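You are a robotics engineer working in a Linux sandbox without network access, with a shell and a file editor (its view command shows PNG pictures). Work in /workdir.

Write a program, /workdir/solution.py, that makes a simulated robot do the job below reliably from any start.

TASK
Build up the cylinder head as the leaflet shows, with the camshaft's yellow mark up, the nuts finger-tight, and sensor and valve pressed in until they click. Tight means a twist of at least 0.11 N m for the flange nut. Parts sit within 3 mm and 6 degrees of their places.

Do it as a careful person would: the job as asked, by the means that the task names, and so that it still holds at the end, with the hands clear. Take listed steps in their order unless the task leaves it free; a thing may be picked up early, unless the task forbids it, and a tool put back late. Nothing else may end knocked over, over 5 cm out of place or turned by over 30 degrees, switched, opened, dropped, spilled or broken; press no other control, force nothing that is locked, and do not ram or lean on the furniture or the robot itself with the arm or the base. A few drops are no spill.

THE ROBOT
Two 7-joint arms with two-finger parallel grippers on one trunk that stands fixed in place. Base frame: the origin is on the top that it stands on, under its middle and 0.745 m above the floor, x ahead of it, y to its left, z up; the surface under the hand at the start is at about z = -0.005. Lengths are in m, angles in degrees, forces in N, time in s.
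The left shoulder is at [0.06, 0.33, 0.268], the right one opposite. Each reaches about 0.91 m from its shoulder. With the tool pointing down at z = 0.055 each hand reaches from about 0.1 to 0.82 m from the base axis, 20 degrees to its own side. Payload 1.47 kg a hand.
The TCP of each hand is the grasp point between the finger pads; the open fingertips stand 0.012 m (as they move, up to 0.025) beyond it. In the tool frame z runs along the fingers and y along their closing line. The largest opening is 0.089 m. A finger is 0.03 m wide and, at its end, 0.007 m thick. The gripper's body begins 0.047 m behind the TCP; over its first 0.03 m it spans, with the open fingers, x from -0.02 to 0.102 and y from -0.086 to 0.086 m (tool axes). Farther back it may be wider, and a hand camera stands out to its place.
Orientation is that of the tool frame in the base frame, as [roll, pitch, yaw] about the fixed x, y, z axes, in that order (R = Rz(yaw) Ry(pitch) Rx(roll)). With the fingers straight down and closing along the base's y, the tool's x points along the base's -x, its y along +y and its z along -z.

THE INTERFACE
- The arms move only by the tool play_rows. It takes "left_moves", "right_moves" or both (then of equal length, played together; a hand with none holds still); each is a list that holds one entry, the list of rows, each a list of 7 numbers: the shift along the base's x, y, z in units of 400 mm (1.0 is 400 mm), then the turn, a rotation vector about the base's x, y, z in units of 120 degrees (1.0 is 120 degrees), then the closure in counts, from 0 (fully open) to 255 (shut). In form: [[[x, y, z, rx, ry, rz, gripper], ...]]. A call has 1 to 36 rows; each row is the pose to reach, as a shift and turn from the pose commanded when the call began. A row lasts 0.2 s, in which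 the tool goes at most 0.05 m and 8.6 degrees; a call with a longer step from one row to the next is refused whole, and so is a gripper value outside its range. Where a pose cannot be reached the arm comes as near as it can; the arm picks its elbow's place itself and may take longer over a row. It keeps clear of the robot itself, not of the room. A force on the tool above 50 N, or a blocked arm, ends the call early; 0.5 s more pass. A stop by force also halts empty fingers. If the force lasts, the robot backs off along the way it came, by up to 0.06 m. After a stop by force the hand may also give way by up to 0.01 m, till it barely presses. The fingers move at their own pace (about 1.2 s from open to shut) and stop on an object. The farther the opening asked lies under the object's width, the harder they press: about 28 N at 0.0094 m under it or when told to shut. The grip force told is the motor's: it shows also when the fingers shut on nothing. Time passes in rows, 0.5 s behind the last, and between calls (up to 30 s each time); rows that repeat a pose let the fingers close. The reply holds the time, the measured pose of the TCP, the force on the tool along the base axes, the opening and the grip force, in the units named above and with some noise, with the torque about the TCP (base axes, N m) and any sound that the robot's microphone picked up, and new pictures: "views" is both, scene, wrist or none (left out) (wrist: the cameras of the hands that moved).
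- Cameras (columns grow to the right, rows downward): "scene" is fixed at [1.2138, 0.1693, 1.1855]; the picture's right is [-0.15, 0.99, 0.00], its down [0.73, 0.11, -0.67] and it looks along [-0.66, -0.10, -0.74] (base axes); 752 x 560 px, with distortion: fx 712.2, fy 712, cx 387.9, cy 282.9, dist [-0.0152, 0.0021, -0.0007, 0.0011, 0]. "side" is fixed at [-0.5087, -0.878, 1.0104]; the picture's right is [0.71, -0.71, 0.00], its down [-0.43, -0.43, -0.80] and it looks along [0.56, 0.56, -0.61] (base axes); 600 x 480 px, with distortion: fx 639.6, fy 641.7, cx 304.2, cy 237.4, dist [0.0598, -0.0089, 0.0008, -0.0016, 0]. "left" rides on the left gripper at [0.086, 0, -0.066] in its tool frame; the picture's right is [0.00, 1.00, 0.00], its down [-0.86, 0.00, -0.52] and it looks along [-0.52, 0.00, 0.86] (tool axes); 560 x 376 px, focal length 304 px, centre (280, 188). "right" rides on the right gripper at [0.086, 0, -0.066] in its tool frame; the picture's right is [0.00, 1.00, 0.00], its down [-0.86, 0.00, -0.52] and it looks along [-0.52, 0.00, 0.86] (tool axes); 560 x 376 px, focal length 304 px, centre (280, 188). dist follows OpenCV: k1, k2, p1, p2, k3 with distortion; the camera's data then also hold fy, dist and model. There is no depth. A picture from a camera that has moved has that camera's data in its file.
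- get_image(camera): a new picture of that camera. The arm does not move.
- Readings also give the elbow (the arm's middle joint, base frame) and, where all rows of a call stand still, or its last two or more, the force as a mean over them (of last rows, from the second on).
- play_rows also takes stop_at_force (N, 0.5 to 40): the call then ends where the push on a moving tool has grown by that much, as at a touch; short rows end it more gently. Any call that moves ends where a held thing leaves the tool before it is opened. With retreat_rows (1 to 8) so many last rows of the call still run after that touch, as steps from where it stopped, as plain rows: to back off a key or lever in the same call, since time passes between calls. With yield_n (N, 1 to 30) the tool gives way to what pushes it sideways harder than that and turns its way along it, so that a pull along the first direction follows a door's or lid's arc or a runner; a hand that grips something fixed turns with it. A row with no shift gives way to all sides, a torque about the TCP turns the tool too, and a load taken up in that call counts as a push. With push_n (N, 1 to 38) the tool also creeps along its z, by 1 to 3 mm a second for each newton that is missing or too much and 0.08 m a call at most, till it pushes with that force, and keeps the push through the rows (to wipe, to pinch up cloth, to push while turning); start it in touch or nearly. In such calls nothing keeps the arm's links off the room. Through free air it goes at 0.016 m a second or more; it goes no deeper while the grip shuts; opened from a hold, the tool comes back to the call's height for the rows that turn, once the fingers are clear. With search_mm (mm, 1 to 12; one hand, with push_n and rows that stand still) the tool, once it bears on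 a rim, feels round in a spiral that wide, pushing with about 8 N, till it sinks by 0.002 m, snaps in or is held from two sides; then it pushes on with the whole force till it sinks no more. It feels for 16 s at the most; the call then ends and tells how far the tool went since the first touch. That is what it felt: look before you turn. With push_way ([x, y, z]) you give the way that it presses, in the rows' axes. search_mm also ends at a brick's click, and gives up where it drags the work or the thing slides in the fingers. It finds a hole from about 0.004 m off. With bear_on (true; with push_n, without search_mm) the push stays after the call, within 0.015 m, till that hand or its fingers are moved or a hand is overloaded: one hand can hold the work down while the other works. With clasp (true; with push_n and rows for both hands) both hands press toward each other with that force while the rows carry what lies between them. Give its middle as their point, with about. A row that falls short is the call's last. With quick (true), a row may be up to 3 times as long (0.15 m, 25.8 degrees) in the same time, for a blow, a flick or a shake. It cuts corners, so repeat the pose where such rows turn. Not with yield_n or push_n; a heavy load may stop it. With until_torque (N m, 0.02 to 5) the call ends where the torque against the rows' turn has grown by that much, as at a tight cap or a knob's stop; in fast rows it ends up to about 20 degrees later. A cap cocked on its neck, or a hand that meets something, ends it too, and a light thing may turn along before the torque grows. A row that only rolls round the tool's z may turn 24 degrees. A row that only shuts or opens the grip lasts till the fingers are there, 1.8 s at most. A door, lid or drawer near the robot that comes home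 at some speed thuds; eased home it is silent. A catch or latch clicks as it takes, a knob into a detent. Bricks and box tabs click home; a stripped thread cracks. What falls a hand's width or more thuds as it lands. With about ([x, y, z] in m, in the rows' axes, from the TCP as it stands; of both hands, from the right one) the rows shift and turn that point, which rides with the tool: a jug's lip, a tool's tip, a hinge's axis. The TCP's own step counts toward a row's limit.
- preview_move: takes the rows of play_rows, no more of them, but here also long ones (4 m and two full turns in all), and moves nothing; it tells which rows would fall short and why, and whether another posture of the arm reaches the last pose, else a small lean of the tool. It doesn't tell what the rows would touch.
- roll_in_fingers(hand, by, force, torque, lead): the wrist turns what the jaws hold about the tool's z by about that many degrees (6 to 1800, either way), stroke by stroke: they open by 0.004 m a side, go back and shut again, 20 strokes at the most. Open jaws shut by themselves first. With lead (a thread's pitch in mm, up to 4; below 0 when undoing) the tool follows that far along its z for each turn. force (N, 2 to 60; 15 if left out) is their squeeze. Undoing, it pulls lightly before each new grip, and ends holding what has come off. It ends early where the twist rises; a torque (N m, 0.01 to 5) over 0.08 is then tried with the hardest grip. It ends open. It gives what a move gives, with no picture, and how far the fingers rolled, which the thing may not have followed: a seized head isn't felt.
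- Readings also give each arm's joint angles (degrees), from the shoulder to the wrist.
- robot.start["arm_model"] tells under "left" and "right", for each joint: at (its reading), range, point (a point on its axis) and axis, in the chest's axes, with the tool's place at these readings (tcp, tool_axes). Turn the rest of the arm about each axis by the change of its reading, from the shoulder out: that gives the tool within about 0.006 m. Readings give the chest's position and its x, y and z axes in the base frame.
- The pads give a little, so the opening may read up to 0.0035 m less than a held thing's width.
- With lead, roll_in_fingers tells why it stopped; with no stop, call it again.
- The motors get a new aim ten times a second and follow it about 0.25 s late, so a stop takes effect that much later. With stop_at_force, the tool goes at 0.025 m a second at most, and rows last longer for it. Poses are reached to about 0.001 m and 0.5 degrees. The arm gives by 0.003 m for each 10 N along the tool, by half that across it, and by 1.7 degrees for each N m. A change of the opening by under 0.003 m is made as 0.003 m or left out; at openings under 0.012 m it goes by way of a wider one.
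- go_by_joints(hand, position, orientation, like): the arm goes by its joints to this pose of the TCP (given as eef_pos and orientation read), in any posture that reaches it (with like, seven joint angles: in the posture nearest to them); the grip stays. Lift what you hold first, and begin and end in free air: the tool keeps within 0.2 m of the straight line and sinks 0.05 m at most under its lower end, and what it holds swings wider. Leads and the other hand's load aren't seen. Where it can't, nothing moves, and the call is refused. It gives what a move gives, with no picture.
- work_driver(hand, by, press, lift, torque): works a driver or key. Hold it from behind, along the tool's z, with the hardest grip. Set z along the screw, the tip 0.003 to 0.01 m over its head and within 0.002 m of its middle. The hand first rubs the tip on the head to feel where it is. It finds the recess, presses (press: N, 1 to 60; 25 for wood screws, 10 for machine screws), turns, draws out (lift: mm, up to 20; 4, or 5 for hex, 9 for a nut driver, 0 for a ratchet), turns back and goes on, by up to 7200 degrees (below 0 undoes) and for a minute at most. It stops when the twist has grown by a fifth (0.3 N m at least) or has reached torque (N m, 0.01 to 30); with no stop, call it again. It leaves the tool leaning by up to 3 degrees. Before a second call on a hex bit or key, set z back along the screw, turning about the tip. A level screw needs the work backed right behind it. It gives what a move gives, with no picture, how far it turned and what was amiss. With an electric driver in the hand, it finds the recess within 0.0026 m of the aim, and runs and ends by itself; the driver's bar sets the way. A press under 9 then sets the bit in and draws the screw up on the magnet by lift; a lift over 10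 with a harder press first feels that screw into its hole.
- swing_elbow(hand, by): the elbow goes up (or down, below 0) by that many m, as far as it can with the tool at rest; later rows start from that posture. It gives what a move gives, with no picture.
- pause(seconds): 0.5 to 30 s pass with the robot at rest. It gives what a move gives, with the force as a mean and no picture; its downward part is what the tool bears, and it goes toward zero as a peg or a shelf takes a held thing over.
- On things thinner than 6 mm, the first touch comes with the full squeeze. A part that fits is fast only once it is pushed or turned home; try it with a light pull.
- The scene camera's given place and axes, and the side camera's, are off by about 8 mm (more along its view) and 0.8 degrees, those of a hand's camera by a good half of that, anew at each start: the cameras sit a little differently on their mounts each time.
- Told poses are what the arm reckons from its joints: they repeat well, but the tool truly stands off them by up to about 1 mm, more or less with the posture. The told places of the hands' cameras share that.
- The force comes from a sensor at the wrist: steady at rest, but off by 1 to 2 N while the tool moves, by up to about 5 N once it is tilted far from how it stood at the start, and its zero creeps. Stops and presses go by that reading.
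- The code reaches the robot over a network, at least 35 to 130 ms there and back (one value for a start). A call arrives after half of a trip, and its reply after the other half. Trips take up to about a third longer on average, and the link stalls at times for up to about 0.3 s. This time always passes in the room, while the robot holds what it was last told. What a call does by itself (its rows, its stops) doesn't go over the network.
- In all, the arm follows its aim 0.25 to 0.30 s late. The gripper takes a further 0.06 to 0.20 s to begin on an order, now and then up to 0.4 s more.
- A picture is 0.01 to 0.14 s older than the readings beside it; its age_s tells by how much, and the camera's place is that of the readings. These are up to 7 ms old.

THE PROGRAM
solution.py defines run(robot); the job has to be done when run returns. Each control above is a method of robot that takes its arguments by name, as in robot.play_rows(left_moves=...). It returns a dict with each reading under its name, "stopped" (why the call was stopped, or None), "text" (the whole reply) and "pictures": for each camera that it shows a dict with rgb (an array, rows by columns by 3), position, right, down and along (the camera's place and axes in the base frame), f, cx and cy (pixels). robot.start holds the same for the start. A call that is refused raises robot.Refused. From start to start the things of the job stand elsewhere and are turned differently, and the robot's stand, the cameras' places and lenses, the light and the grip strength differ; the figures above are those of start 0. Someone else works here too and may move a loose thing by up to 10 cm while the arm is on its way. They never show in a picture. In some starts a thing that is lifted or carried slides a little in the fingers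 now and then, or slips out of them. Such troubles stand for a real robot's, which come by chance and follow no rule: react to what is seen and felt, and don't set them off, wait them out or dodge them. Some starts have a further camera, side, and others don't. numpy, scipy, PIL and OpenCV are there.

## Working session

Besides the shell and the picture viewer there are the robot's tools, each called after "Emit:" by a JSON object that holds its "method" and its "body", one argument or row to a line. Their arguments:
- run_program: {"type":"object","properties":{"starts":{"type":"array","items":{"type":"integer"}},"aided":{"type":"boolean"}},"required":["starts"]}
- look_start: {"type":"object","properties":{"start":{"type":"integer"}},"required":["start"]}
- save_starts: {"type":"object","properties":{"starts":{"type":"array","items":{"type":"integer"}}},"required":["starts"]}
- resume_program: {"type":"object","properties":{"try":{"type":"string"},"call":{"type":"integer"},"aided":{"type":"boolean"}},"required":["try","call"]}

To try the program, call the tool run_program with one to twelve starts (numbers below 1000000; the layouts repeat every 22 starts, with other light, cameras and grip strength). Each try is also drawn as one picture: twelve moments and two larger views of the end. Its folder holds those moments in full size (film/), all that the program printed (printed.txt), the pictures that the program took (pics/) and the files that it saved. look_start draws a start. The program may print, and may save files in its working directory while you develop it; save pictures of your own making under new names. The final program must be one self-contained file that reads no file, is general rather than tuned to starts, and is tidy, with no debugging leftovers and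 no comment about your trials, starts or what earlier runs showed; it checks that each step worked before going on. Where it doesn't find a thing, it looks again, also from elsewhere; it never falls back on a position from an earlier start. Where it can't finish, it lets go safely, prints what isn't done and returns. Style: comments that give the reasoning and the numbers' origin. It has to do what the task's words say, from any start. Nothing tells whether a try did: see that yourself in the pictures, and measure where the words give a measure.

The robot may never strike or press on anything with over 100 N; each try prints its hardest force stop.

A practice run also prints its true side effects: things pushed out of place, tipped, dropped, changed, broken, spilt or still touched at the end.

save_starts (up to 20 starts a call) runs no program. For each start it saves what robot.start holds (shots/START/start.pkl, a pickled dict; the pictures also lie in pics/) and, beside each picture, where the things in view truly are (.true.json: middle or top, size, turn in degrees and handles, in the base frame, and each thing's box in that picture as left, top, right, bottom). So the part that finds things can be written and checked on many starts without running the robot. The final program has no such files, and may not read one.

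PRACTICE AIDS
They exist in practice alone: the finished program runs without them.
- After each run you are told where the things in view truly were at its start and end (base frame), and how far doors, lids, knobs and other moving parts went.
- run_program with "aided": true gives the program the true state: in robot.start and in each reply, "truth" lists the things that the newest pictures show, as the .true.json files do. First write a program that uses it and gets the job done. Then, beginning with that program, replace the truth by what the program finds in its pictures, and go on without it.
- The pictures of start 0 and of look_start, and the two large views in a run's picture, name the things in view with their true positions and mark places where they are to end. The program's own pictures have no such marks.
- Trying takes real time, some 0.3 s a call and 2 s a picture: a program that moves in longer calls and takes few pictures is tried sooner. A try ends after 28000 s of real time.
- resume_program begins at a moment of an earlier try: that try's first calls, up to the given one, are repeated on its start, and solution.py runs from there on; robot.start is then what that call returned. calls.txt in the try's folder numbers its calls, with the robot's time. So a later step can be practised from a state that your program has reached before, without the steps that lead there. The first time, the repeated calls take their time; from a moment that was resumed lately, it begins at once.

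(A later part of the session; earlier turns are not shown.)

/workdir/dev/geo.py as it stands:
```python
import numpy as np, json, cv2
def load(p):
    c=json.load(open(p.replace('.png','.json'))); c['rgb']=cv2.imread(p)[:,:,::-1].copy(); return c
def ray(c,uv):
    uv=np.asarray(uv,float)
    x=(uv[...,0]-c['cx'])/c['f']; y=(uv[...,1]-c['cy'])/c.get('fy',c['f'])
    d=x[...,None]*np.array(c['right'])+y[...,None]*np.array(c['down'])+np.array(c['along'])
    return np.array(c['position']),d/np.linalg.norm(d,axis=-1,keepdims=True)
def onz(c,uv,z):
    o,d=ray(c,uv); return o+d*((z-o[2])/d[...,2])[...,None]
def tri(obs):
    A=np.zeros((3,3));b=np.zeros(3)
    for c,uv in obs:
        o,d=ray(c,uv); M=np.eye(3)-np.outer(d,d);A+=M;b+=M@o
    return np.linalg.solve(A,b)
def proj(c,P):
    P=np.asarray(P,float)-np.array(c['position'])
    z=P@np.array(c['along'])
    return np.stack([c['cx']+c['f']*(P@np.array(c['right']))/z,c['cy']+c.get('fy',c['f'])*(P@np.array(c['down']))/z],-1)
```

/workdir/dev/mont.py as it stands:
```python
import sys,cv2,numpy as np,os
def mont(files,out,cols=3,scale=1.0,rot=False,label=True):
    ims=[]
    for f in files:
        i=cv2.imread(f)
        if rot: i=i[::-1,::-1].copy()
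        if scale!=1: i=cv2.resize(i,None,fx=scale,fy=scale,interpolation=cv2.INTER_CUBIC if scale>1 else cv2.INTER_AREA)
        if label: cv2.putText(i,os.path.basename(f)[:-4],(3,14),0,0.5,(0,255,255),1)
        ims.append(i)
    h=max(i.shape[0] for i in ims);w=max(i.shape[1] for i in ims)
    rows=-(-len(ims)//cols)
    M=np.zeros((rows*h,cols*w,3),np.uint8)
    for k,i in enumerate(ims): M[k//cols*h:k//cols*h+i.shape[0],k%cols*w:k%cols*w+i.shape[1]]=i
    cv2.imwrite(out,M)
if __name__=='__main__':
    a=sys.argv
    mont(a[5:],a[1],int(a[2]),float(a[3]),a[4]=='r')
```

View /workdir/v/a.png

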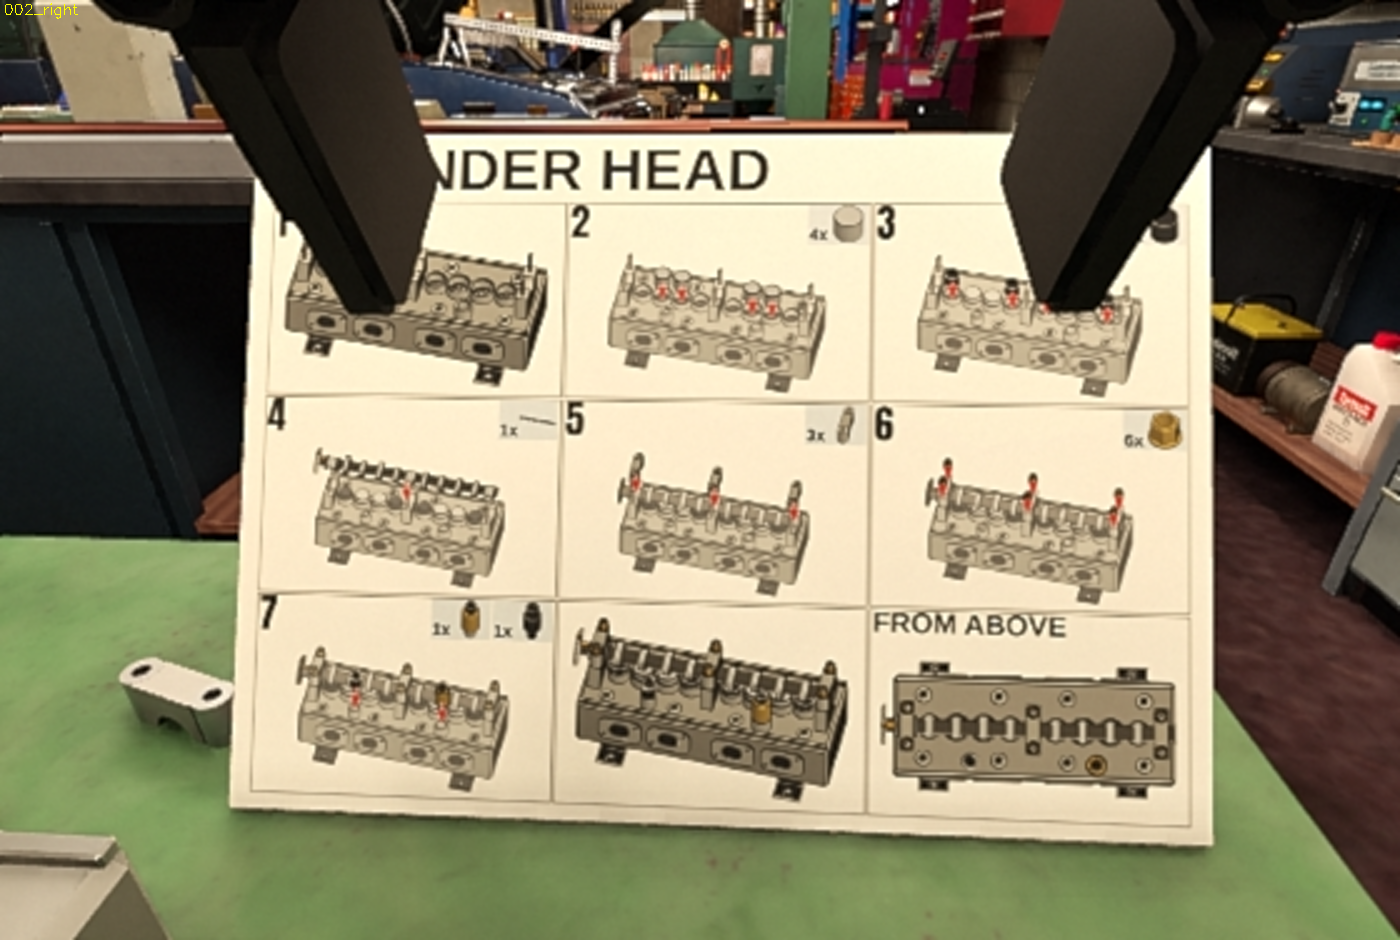

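View /workdir/v/b.png

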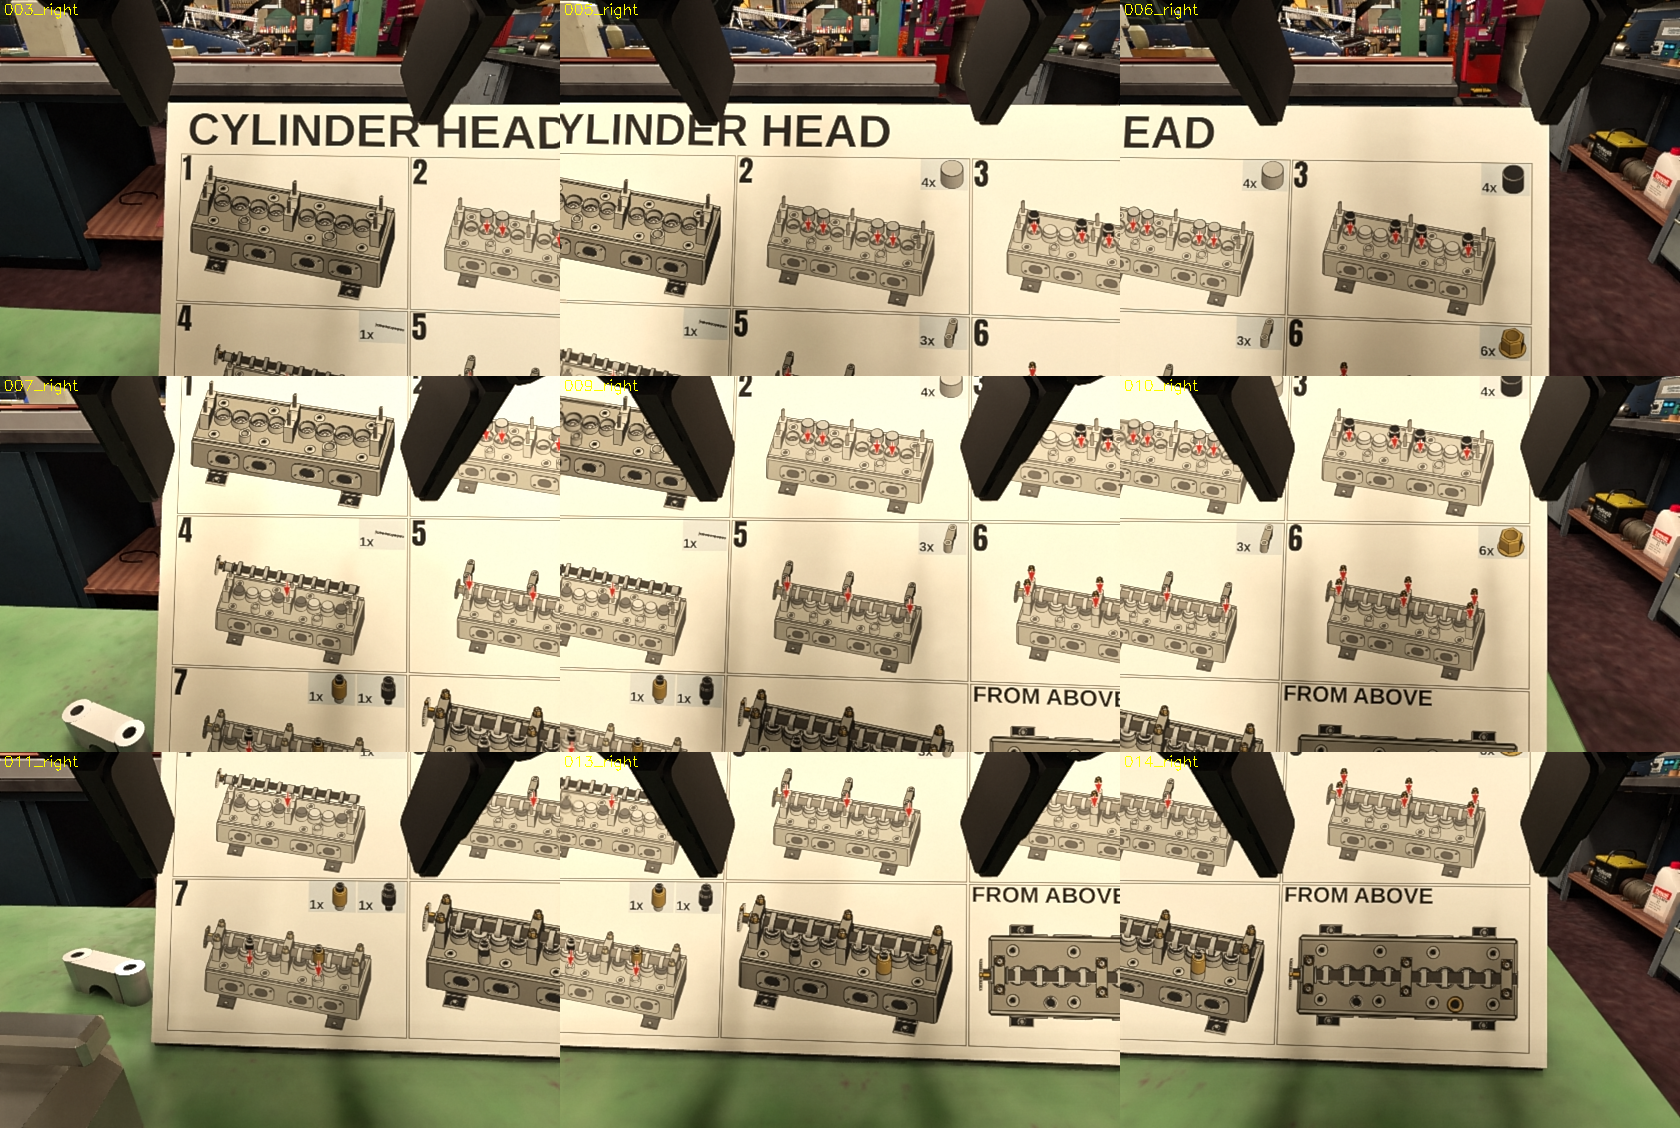

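```bash
cd /workdir; P=runs/003_start0/pics
python3 dev/mont.py v/a.png 3 1 r $P/0{17,18,19,21,22,23,24,26,27,28,31,33}_right.png
python3 dev/mont.py v/b.png 3 1 r $P/0{34,35,37,38,39}_left.png
python3 - <<'E'
import cv2,numpy as np
P='/workdir/runs/003_start0/pics/'
a=cv2.imread(P+'014_right.png')[::-1,::-1][130:290,165:410]
b=cv2.imread(P+'013_right.png')[::-1,::-1][130:290,165:410]
c=cv2.imread(P+'011_right.png')[::-1,::-1][125:285,165:410]
d=cv2.imread(P+'007_right.png')[::-1,::-1][140:300,165:410]
M=np.vstack([np.hstack([a,b]),np.hstack([c,d])])
cv2.imwrite('/workdir/v/c.png',cv2.resize(M,None,fx=3.5,fy=3.5,interpolation=cv2.INTER_CUBIC))
E
```

```text
(no output)
```

View /workdir/v/a.png

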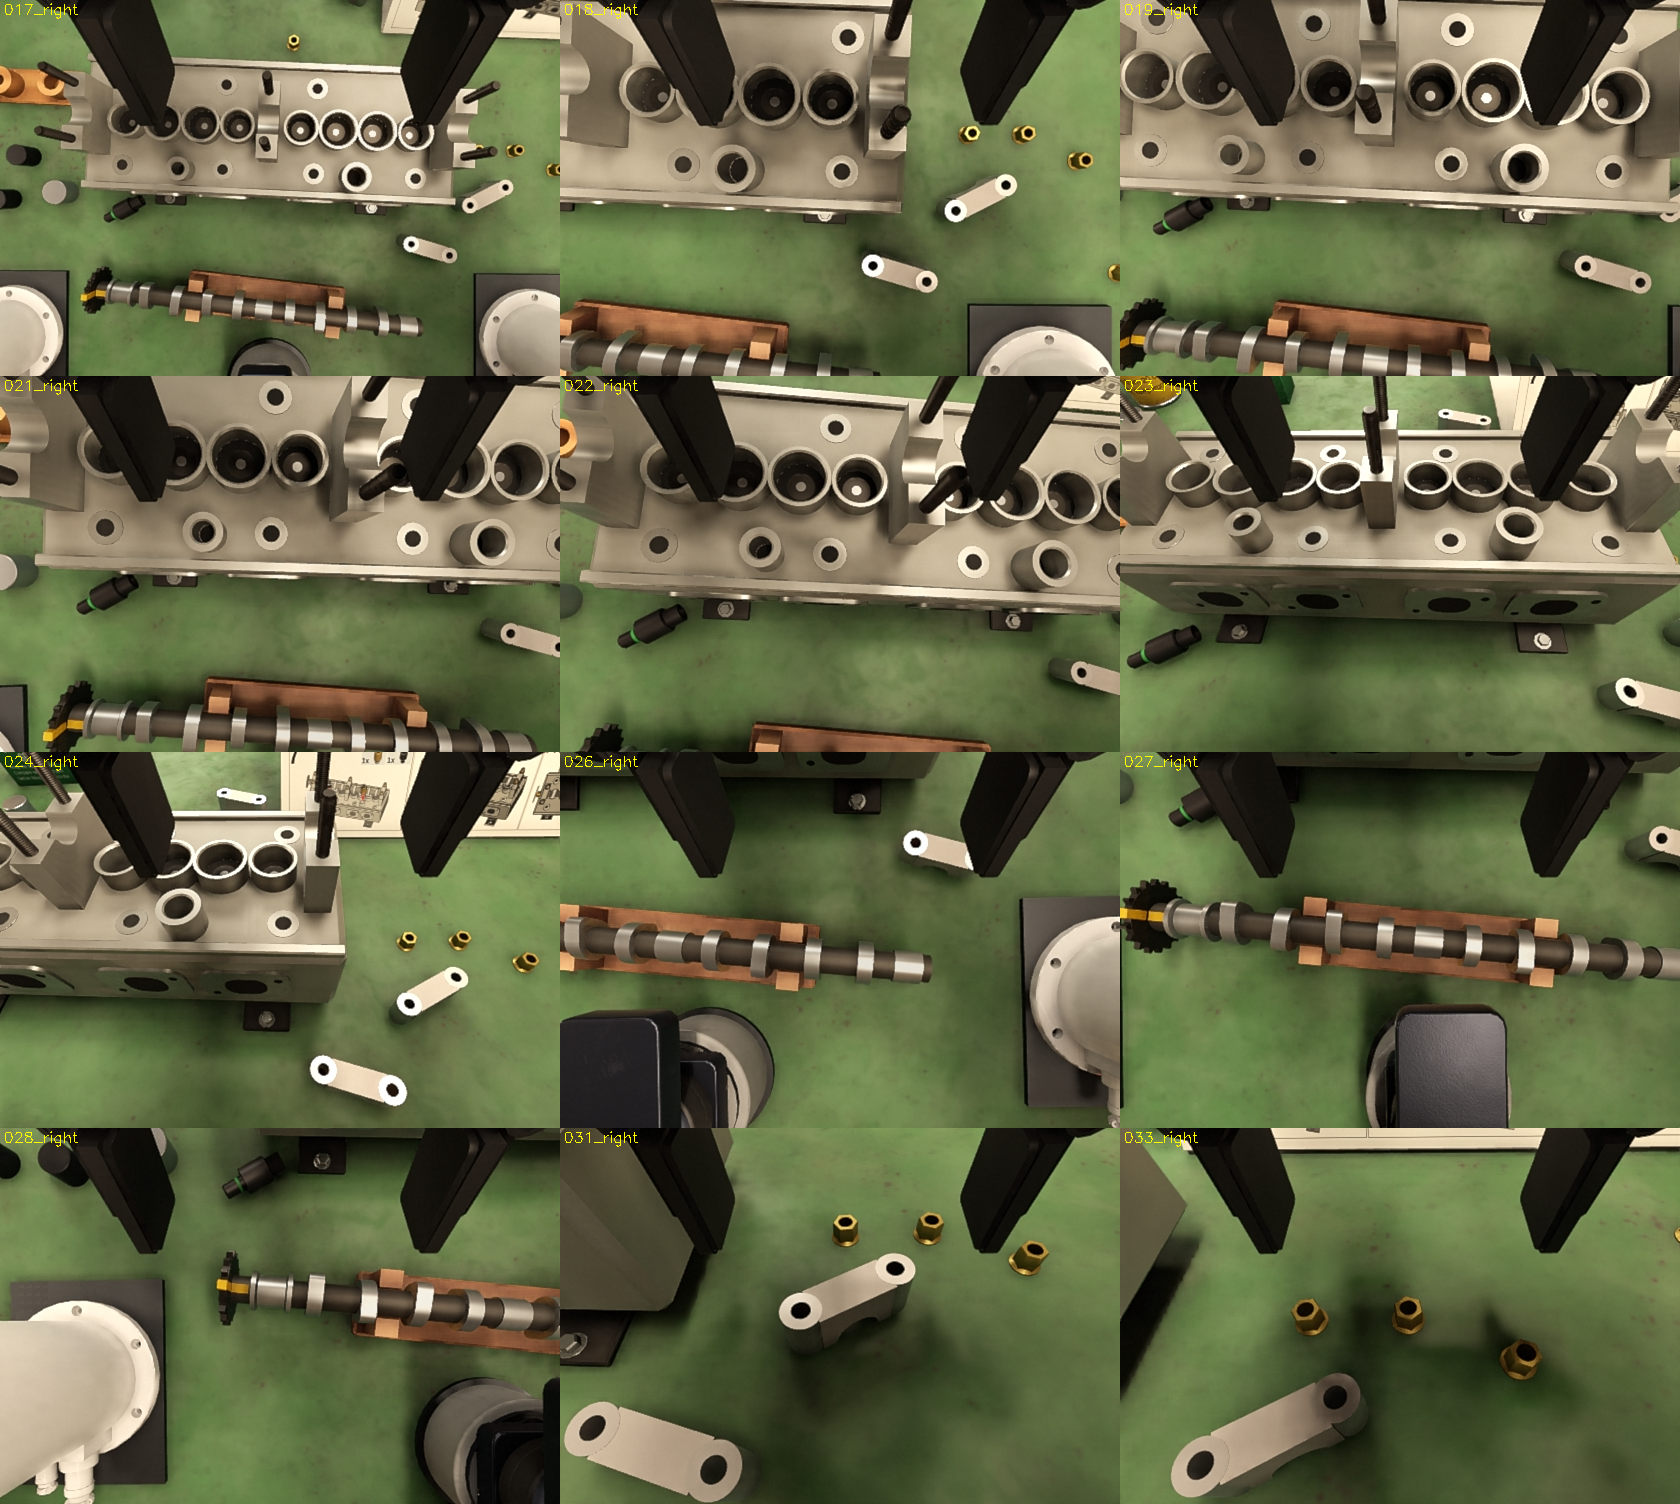

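View /workdir/v/b.png

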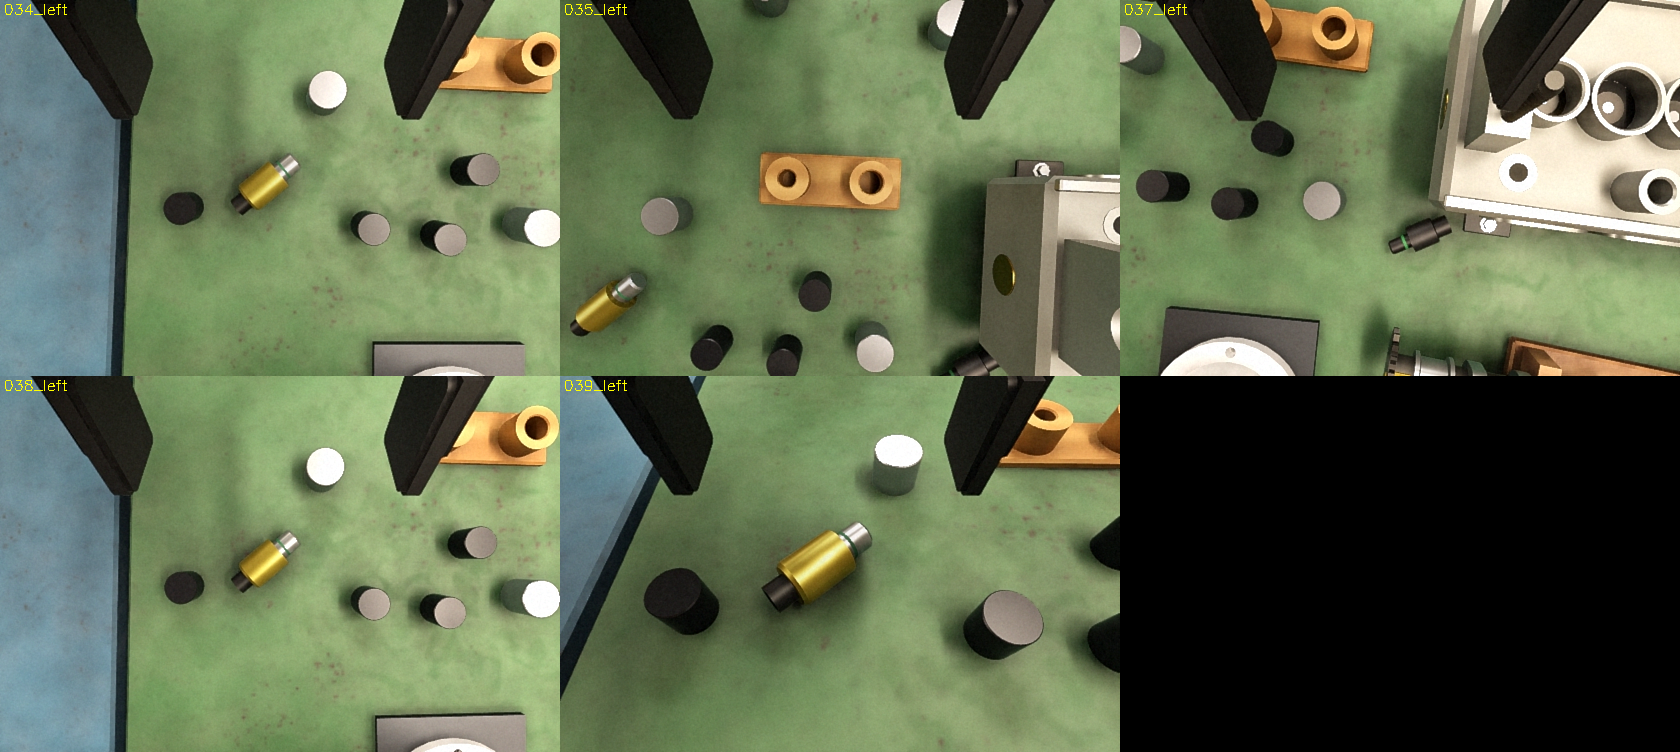

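View /workdir/v/c.png

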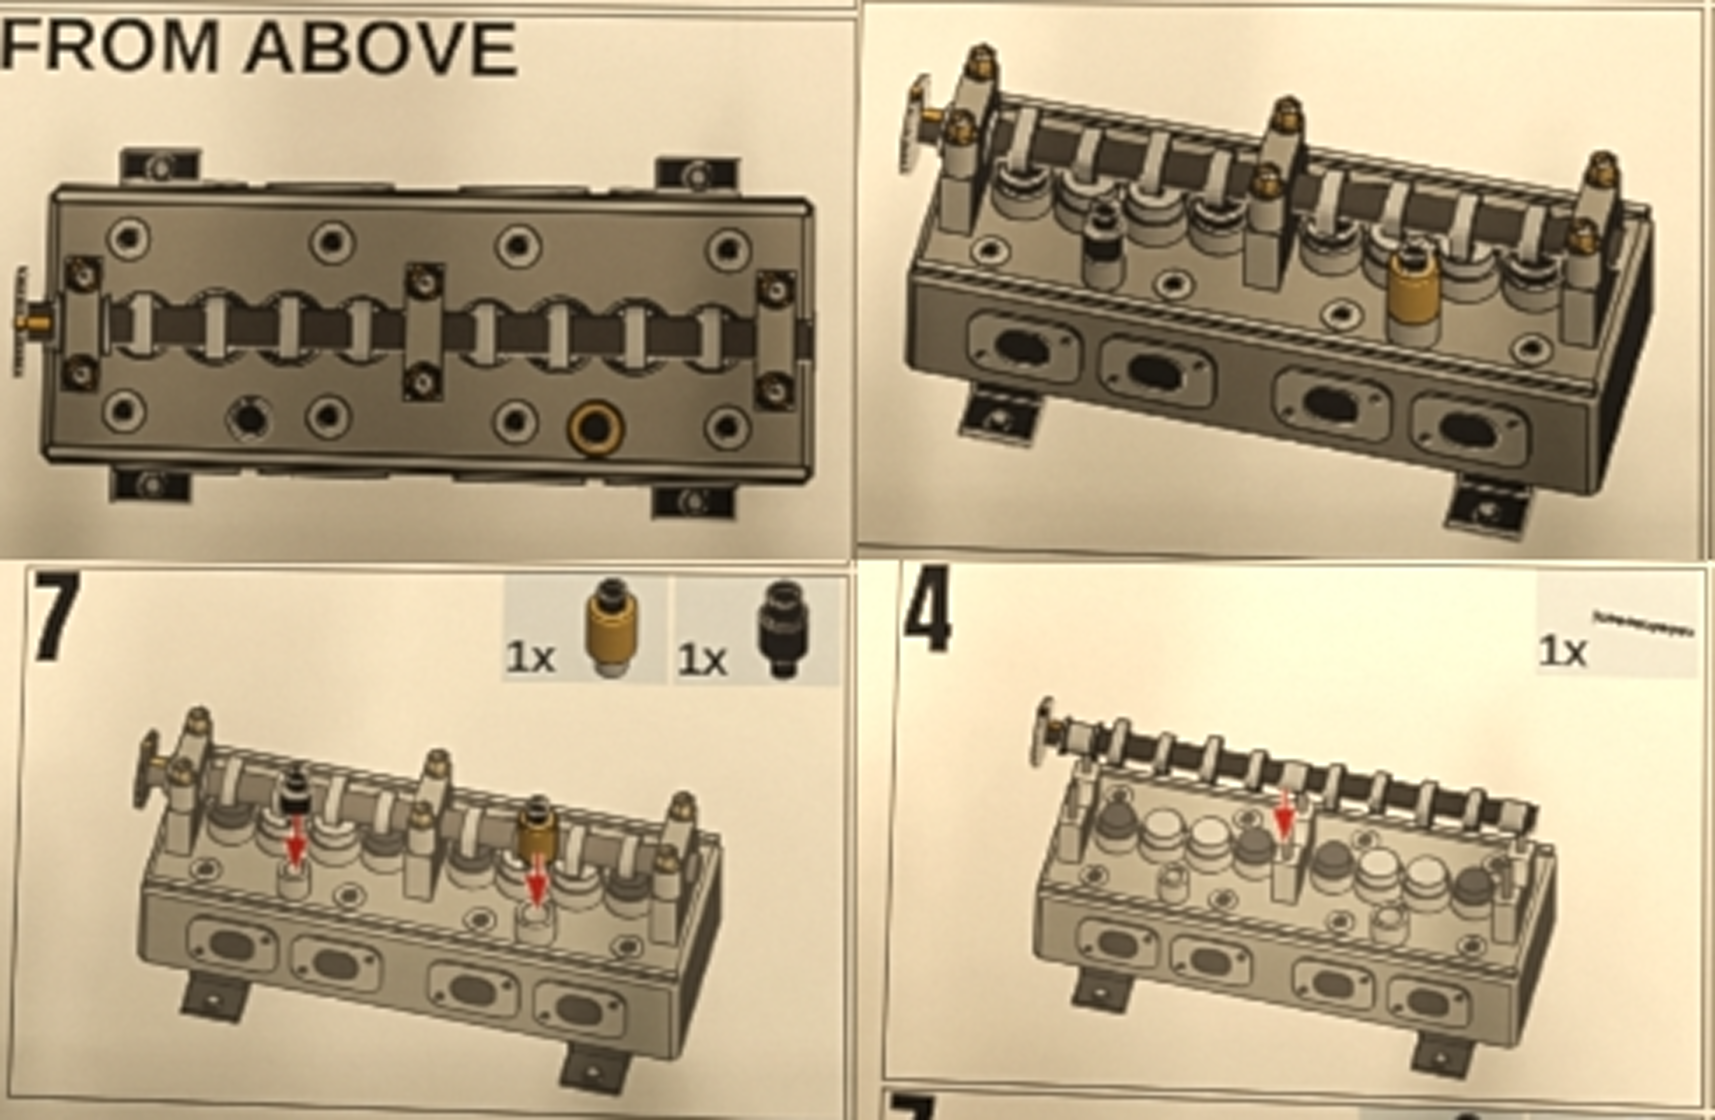

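```bash
cd /workdir; cat > dev/truth.py <<'E'
import json,glob
def truth(s):
    seen={}
    for f in glob.glob(f'/workdir/shots/{s}/pics/*.true.json'):
        for t in json.load(open(f))['things']: seen[(t['name'],tuple(t['centre']))]=t
    return [seen[k] for k in sorted(seen)]
E
python3 - <<'E'
import sys; sys.path.insert(0,'/workdir/dev')
from truth import *
import numpy as np
from collections import defaultdict
A=defaultdict(list)
for s in range(22):
    T=truth(s)
    for t in T:
        A[t['name']].append(t['centre'])
        if t['name']=='camshaft': print(s,len(T),t['centre'],t['yaw'],t['tilt'],t['foot_top_z'],'table',[u['foot_top_z'][0] for u in T if u['name']=='flange nut'][0])
        elif t['tilt']!=0: print('   ',s,t)
for k,v in A.items():
    v=np.array(v);print(k,v.min(0),v.max(0), 'nearest base',np.sort(np.minimum(np.hypot(v[:,0]-.06,v[:,1]-.33),np.hypot(v[:,0]-.06,v[:,1]+.33)))[:8].round(3))
import cv2
M=np.full((1000,1500,3),255,np.uint8)
px=lambda p:(int(750-p[1]*1000),int(800-p[0]*1000))
for k,c in zip(A,[(255,0,0),(0,0,0),(0,0,0),(0,160,255),(150,150,150)]):
    for p in A[k]: cv2.circle(M,px(p),8,c,-1)
for y in (-.33,.33): cv2.circle(M,px((.06,y)),63,(0,0,255),2)
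for x in np.arange(-.1,.8,.1): cv2.line(M,px((x,-.7)),px((x,.7)),(200,200,200),1)
for y in np.arange(-.7,.8,.1): cv2.line(M,px((-.1,y)),px((.7,y)),(200,200,200),1)
cv2.imwrite('/workdir/v/a.png',M);print(list(A))
E
```

```text
0 16 [0.108, 0.014, 0.034] -96.0 0 [0.007, 0.061] table -0.005
1 16 [0.14, 0.092, 0.012] -94.0 4 [-0.023, 0.048] table -0.008
2 16 [0.136, -0.015, 0.013] 79.0 4 [-0.023, 0.048] table -0.008
3 16 [0.242, 0.055, 0.034] -94.0 0 [0.007, 0.061] table -0.005
4 16 [0.205, 0.082, 0.037] -90.0 0 [0.01, 0.064] table -0.003
5 16 [0.145, -0.028, 0.019] -82.0 1 [-0.01, 0.049] table -0.006
6 16 [0.238, -0.05, 0.039] -88.0 0 [0.012, 0.066] table 0.0
7 16 [0.232, -0.029, 0.034] -93.0 0 [0.007, 0.061] table -0.006
8 16 [0.221, 0.157, 0.032] -83.0 0 [0.005, 0.059] table -0.007
9 16 [0.23, 0.096, 0.039] -92.0 0 [0.012, 0.066] table 0.0
10 16 [0.211, 0.176, 0.014] -101.0 4 [-0.021, 0.05] table -0.006
11 16 [0.158, 0.041, 0.018] -80.0 4 [-0.017, 0.054] table -0.002
12 16 [0.189, -0.116, 0.015] -88.0 4 [-0.02, 0.051] table -0.005
13 16 [0.176, -0.179, 0.017] 87.0 4 [-0.019, 0.052] table -0.003
14 16 [0.294, 0.126, 0.032] -94.0 0 [0.005, 0.059] table -0.008
15 16 [0.135, -0.069, 0.016] -76.0 4 [-0.02, 0.051] table -0.004
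16 16 [0.26, -0.088, 0.011] 174.0 4 [-0.025, 0.046] table -0.009
17 16 [0.202, 0.081, 0.037] -96.0 0 [0.01, 0.064] table -0.002
18 16 [0.277, 0.037, 0.032] -95.0 0 [0.005, 0.059] table -0.007
19 16 [0.166, -0.19, 0.016] -95.0 4 [-0.019, 0.052] table -0.004
20 16 [0.122, -0.004, 0.011] -96.0 4 [-0.025, 0.046] table -0.01
21 16 [0.197, 0.083, 0.032] -84.0 0 [0.005, 0.059] table -0.007
bearing cap [ 0.072 -0.565  0.004] [0.552 0.136 0.013] nearest base [0.082 0.1   0.105 0.113 0.119 0.131 0.136 0.142]
camshaft [ 0.108 -0.19   0.011] [0.294 0.176 0.039] nearest base [0.176 0.19  0.216 0.236 0.25  0.251 0.272 0.282]
exhaust tappet [ 0.08  -0.051  0.003] [0.654 0.66  0.013] nearest base [0.092 0.118 0.126 0.137 0.137 0.143 0.153 0.158]
flange nut [ 0.023 -0.541 -0.004] [0.563 0.104 0.006] nearest base [0.106 0.121 0.132 0.132 0.159 0.163 0.163 0.164]
inlet tappet [ 0.073 -0.057  0.003] [0.637 0.629 0.013] nearest base [0.085 0.132 0.137 0.155 0.162 0.167 0.17  0.18 ]
['bearing cap', 'camshaft', 'exhaust tappet', 'flange nut', 'inlet tappet']
```

Emit:
{"method": "save_starts", "body": {
  "starts": [22,23,44,45,1000,123456]
}}

```text
shots/22: start.pkl, pics/000_scene.true.json, pics/000_right.true.json, pics/000_left.true.json, pics/000_side.true.json
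shots/23: start.pkl, pics/000_scene.true.json, pics/000_right.true.json, pics/000_left.true.json, pics/000_side.true.json
shots/44: start.pkl, pics/000_scene.true.json, pics/000_right.true.json, pics/000_left.true.json, pics/000_side.true.json
shots/45: start.pkl, pics/000_scene.true.json, pics/000_right.true.json, pics/000_left.true.json, pics/000_side.true.json
shots/1000: start.pkl, pics/000_scene.true.json, pics/000_right.true.json, pics/000_left.true.json, pics/000_side.true.json
shots/123456: start.pkl, pics/000_scene.true.json, pics/000_right.true.json, pics/000_left.true.json, pics/000_side.true.json
```

```bash
cd /workdir; python3 - <<'E'
import sys; sys.path.insert(0,'/workdir/dev')
from truth import *
import pickle
for s in (0,22,44,1,23,45,10,1000,14,123456):
    T=truth(s); d=pickle.load(open(f'shots/{s}/start.pkl','rb'))
    print(s,[t['centre'] for t in T[:4]],T[3]['yaw'],d['left_eef_pos'],list(d['pictures']),d['pictures']['scene']['position'])
E
python3 dev/mont.py v/b.png 3 0.75 n shots/{0,22,44,1,23,45}/pics/000_scene.png
```

```text
0 [[0.176, -0.196, 0.008], [0.241, -0.265, 0.008], [0.505, -0.094, 0.008], [0.108, 0.014, 0.034]] -96.0 [0.3321, 0.3226, 0.3948] ['scene', 'right', 'left', 'side'] [1.2138 0.1693 1.1855]
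22 [[0.176, -0.196, 0.008], [0.241, -0.265, 0.008], [0.505, -0.094, 0.008], [0.108, 0.014, 0.034]] -96.0 [0.3032, 0.2477, 0.3927] ['scene', 'right', 'left', 'side'] [1.0331 0.2682 1.3286]
44 [[0.176, -0.196, 0.008], [0.241, -0.265, 0.008], [0.505, -0.094, 0.008], [0.108, 0.014, 0.034]] -96.0 [0.3226, 0.3322, 0.3906] ['scene', 'right', 'left', 'side'] [0.8397 0.2805 1.0246]
1 [[0.156, -0.225, 0.005], [0.24, -0.167, 0.005], [0.379, -0.223, 0.005], [0.14, 0.092, 0.012]] -94.0 [0.3758, 0.1096, 0.3736] ['scene', 'right', 'left', 'side'] [1.1027 1.13   1.4377]
23 [[0.156, -0.225, 0.005], [0.24, -0.167, 0.005], [0.379, -0.223, 0.005], [0.14, 0.092, 0.012]] -94.0 [0.3739, 0.1176, 0.3538] ['scene', 'right', 'left', 'side'] [1.1172 0.1014 0.8344]
45 [[0.156, -0.225, 0.005], [0.24, -0.167, 0.005], [0.379, -0.223, 0.005], [0.14, 0.092, 0.012]] -94.0 [0.3735, 0.1183, 0.3254] ['scene', 'right', 'left', 'side'] [ 0.8752 -0.1534  1.0323]
10 [[0.284, -0.292, 0.007], [0.383, -0.082, 0.007], [0.541, 0.136, 0.007], [0.211, 0.176, 0.014]] -101.0 [0.4326, 0.4489, 0.3593] ['scene', 'right', 'left', 'side'] [-0.0904  0.0203  0.783 ]
1000 [[0.284, -0.292, 0.007], [0.383, -0.082, 0.007], [0.541, 0.136, 0.007], [0.211, 0.176, 0.014]] -101.0 [0.3757, 0.4586, 0.3415] ['scene', 'right', 'left', 'side'] [-0.0914  0.0218  0.7826]
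14 [[0.364, -0.133, 0.005], [0.412, -0.222, 0.005], [0.496, -0.097, 0.005], [0.294, 0.126, 0.032]] -94.0 [0.3179, 0.2286, 0.3768] ['scene', 'right', 'left', 'side'] [ 0.2133 -0.7027  0.8605]
123456 [[0.364, -0.133, 0.005], [0.412, -0.222, 0.005], [0.496, -0.097, 0.005], [0.294, 0.126, 0.032]] -94.0 [0.3982, 0.2346, 0.4146] ['scene', 'right', 'left', 'side'] [-0.5371  0.8502  1.052 ]
```

View /workdir/v/a.png

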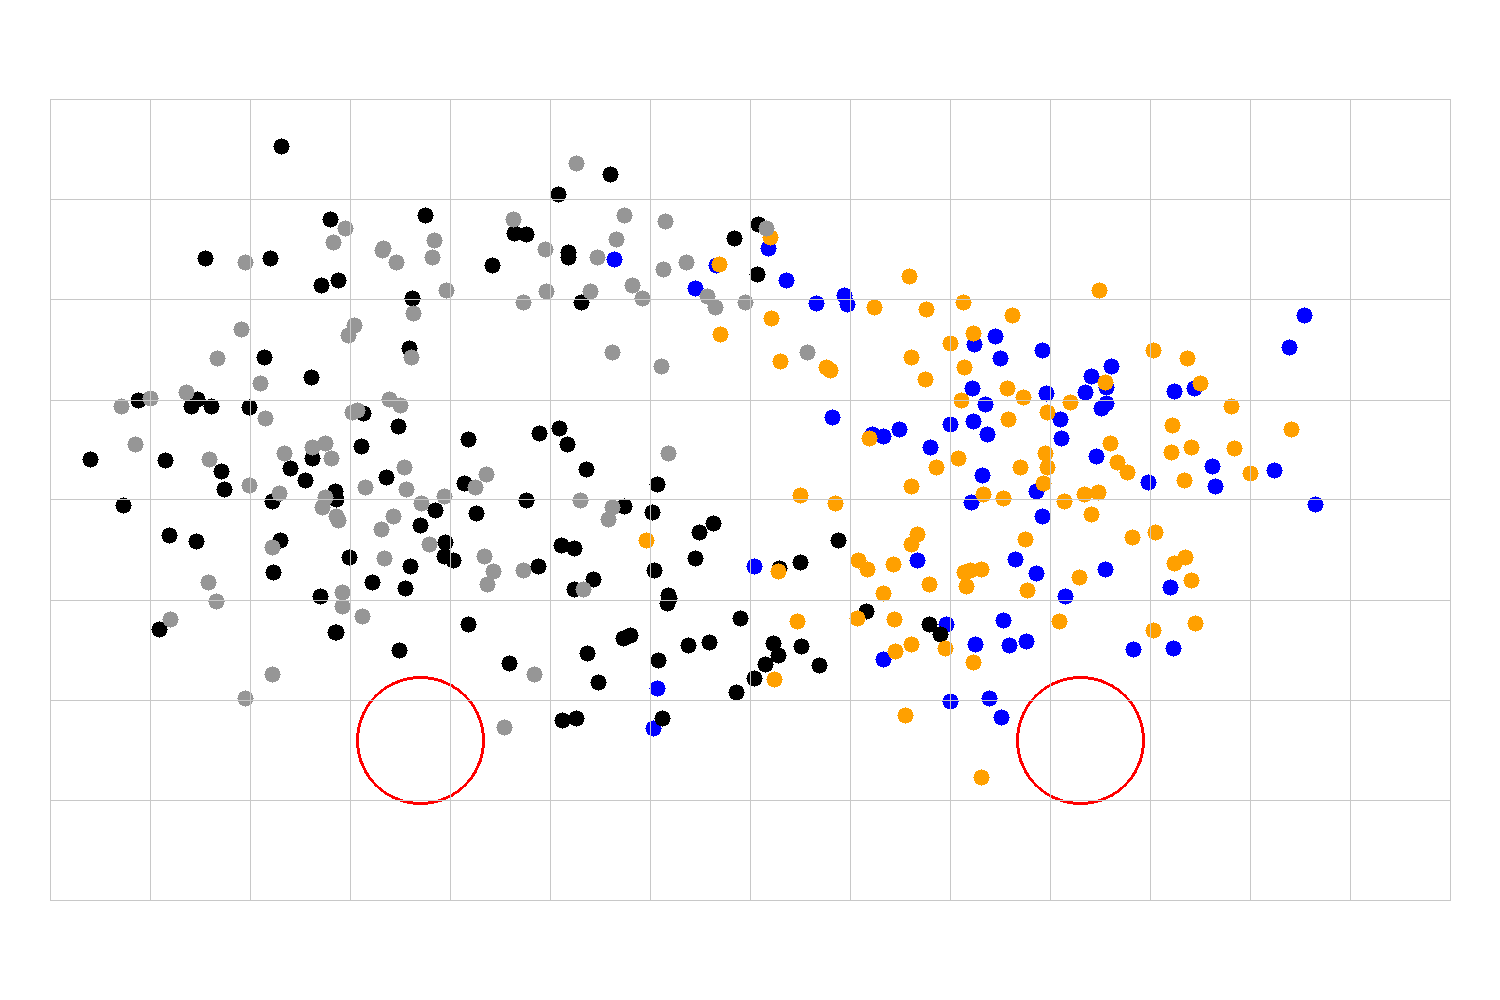

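View /workdir/v/b.png

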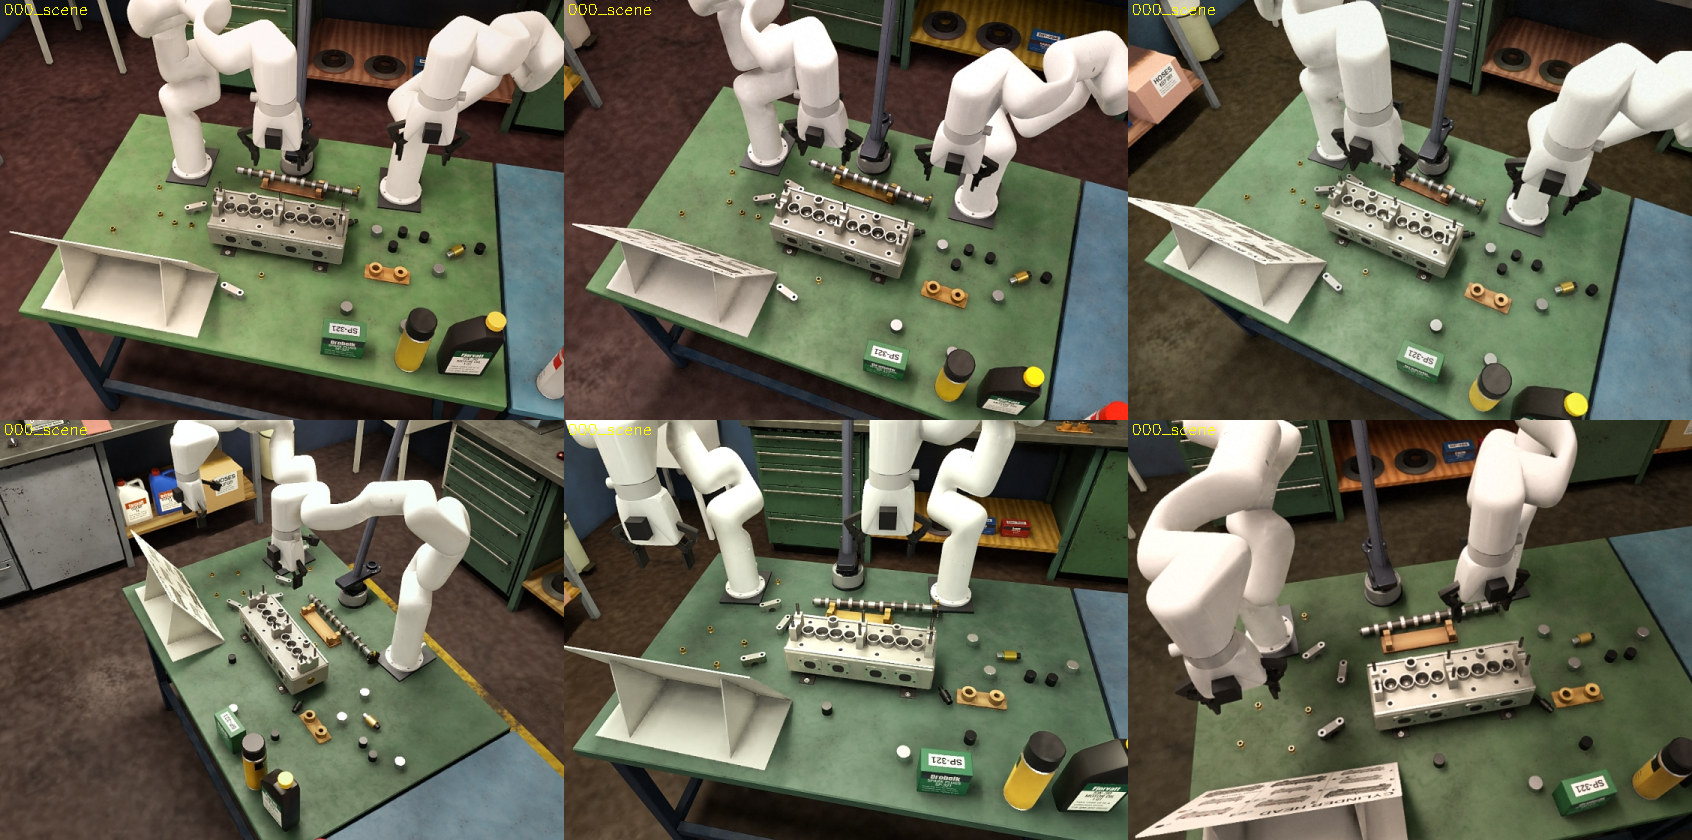

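```bash
cd /workdir; python3 - <<'E'
import sys; sys.path.insert(0,'/workdir/dev')
from geo import *
P='/workdir/runs/003_start0/pics/'
a=load(P+'017_right.png');b=load(P+'023_right.png');c=load(P+'019_right.png');d=load(P+'022_right.png')
f=lambda p:(559-p[0],375-p[1])
np.set_printoptions(precision=4,suppress=True)
for n,p,q in [('bolt',(226,84),(213,77)),('bolt',(317,89),(325,77)),('bolt',(121,165),(47,159)),('bolt',(222,169),(192,162)),('bolt',(313,174),(330,164)),('bolt',(415,179),(490,166)),
 ('boss',(178,169),(123,146)),('boss',(356,177),(399,148)),('bore',(124,121),(70,101)),('bore',(238,127),(219,100)),('bore',(300,130),(307,101)),('bore',(337,132),(363,102)),('bore',(415,135),(472,103))]:
    print(n,tri([(a,f(p)),(b,f(q))]))
print('stud',tri([(c,f((246,96))),(b,f((250,34)))]))
print(a['position'],b['position'],c['position'],d['position'])
E
```

```text
bolt [0.3524 0.0323 0.0922]
bolt [ 0.3472 -0.0563  0.0937]
bolt [0.2727 0.1335 0.0944]
bolt [0.2688 0.0364 0.0933]
bolt [ 0.2643 -0.0523  0.0939]
bolt [ 0.2599 -0.1514  0.0942]
boss [0.2675 0.0727 0.1124]
boss [ 0.2608 -0.0893  0.1131]
bore [0.3127 0.1244 0.107 ]
bore [0.3063 0.0188 0.1106]
bore [ 0.3039 -0.0388  0.11  ]
bore [ 0.302  -0.0741  0.1098]
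bore [ 0.2998 -0.1455  0.1088]
stud [ 0.2828 -0.0082  0.1707]
[0.2496, -0.0202, 0.3901] [0.1519, -0.022, 0.2523] [0.2497, -0.0204, 0.2798] [0.234, 0.0473, 0.2714]
```

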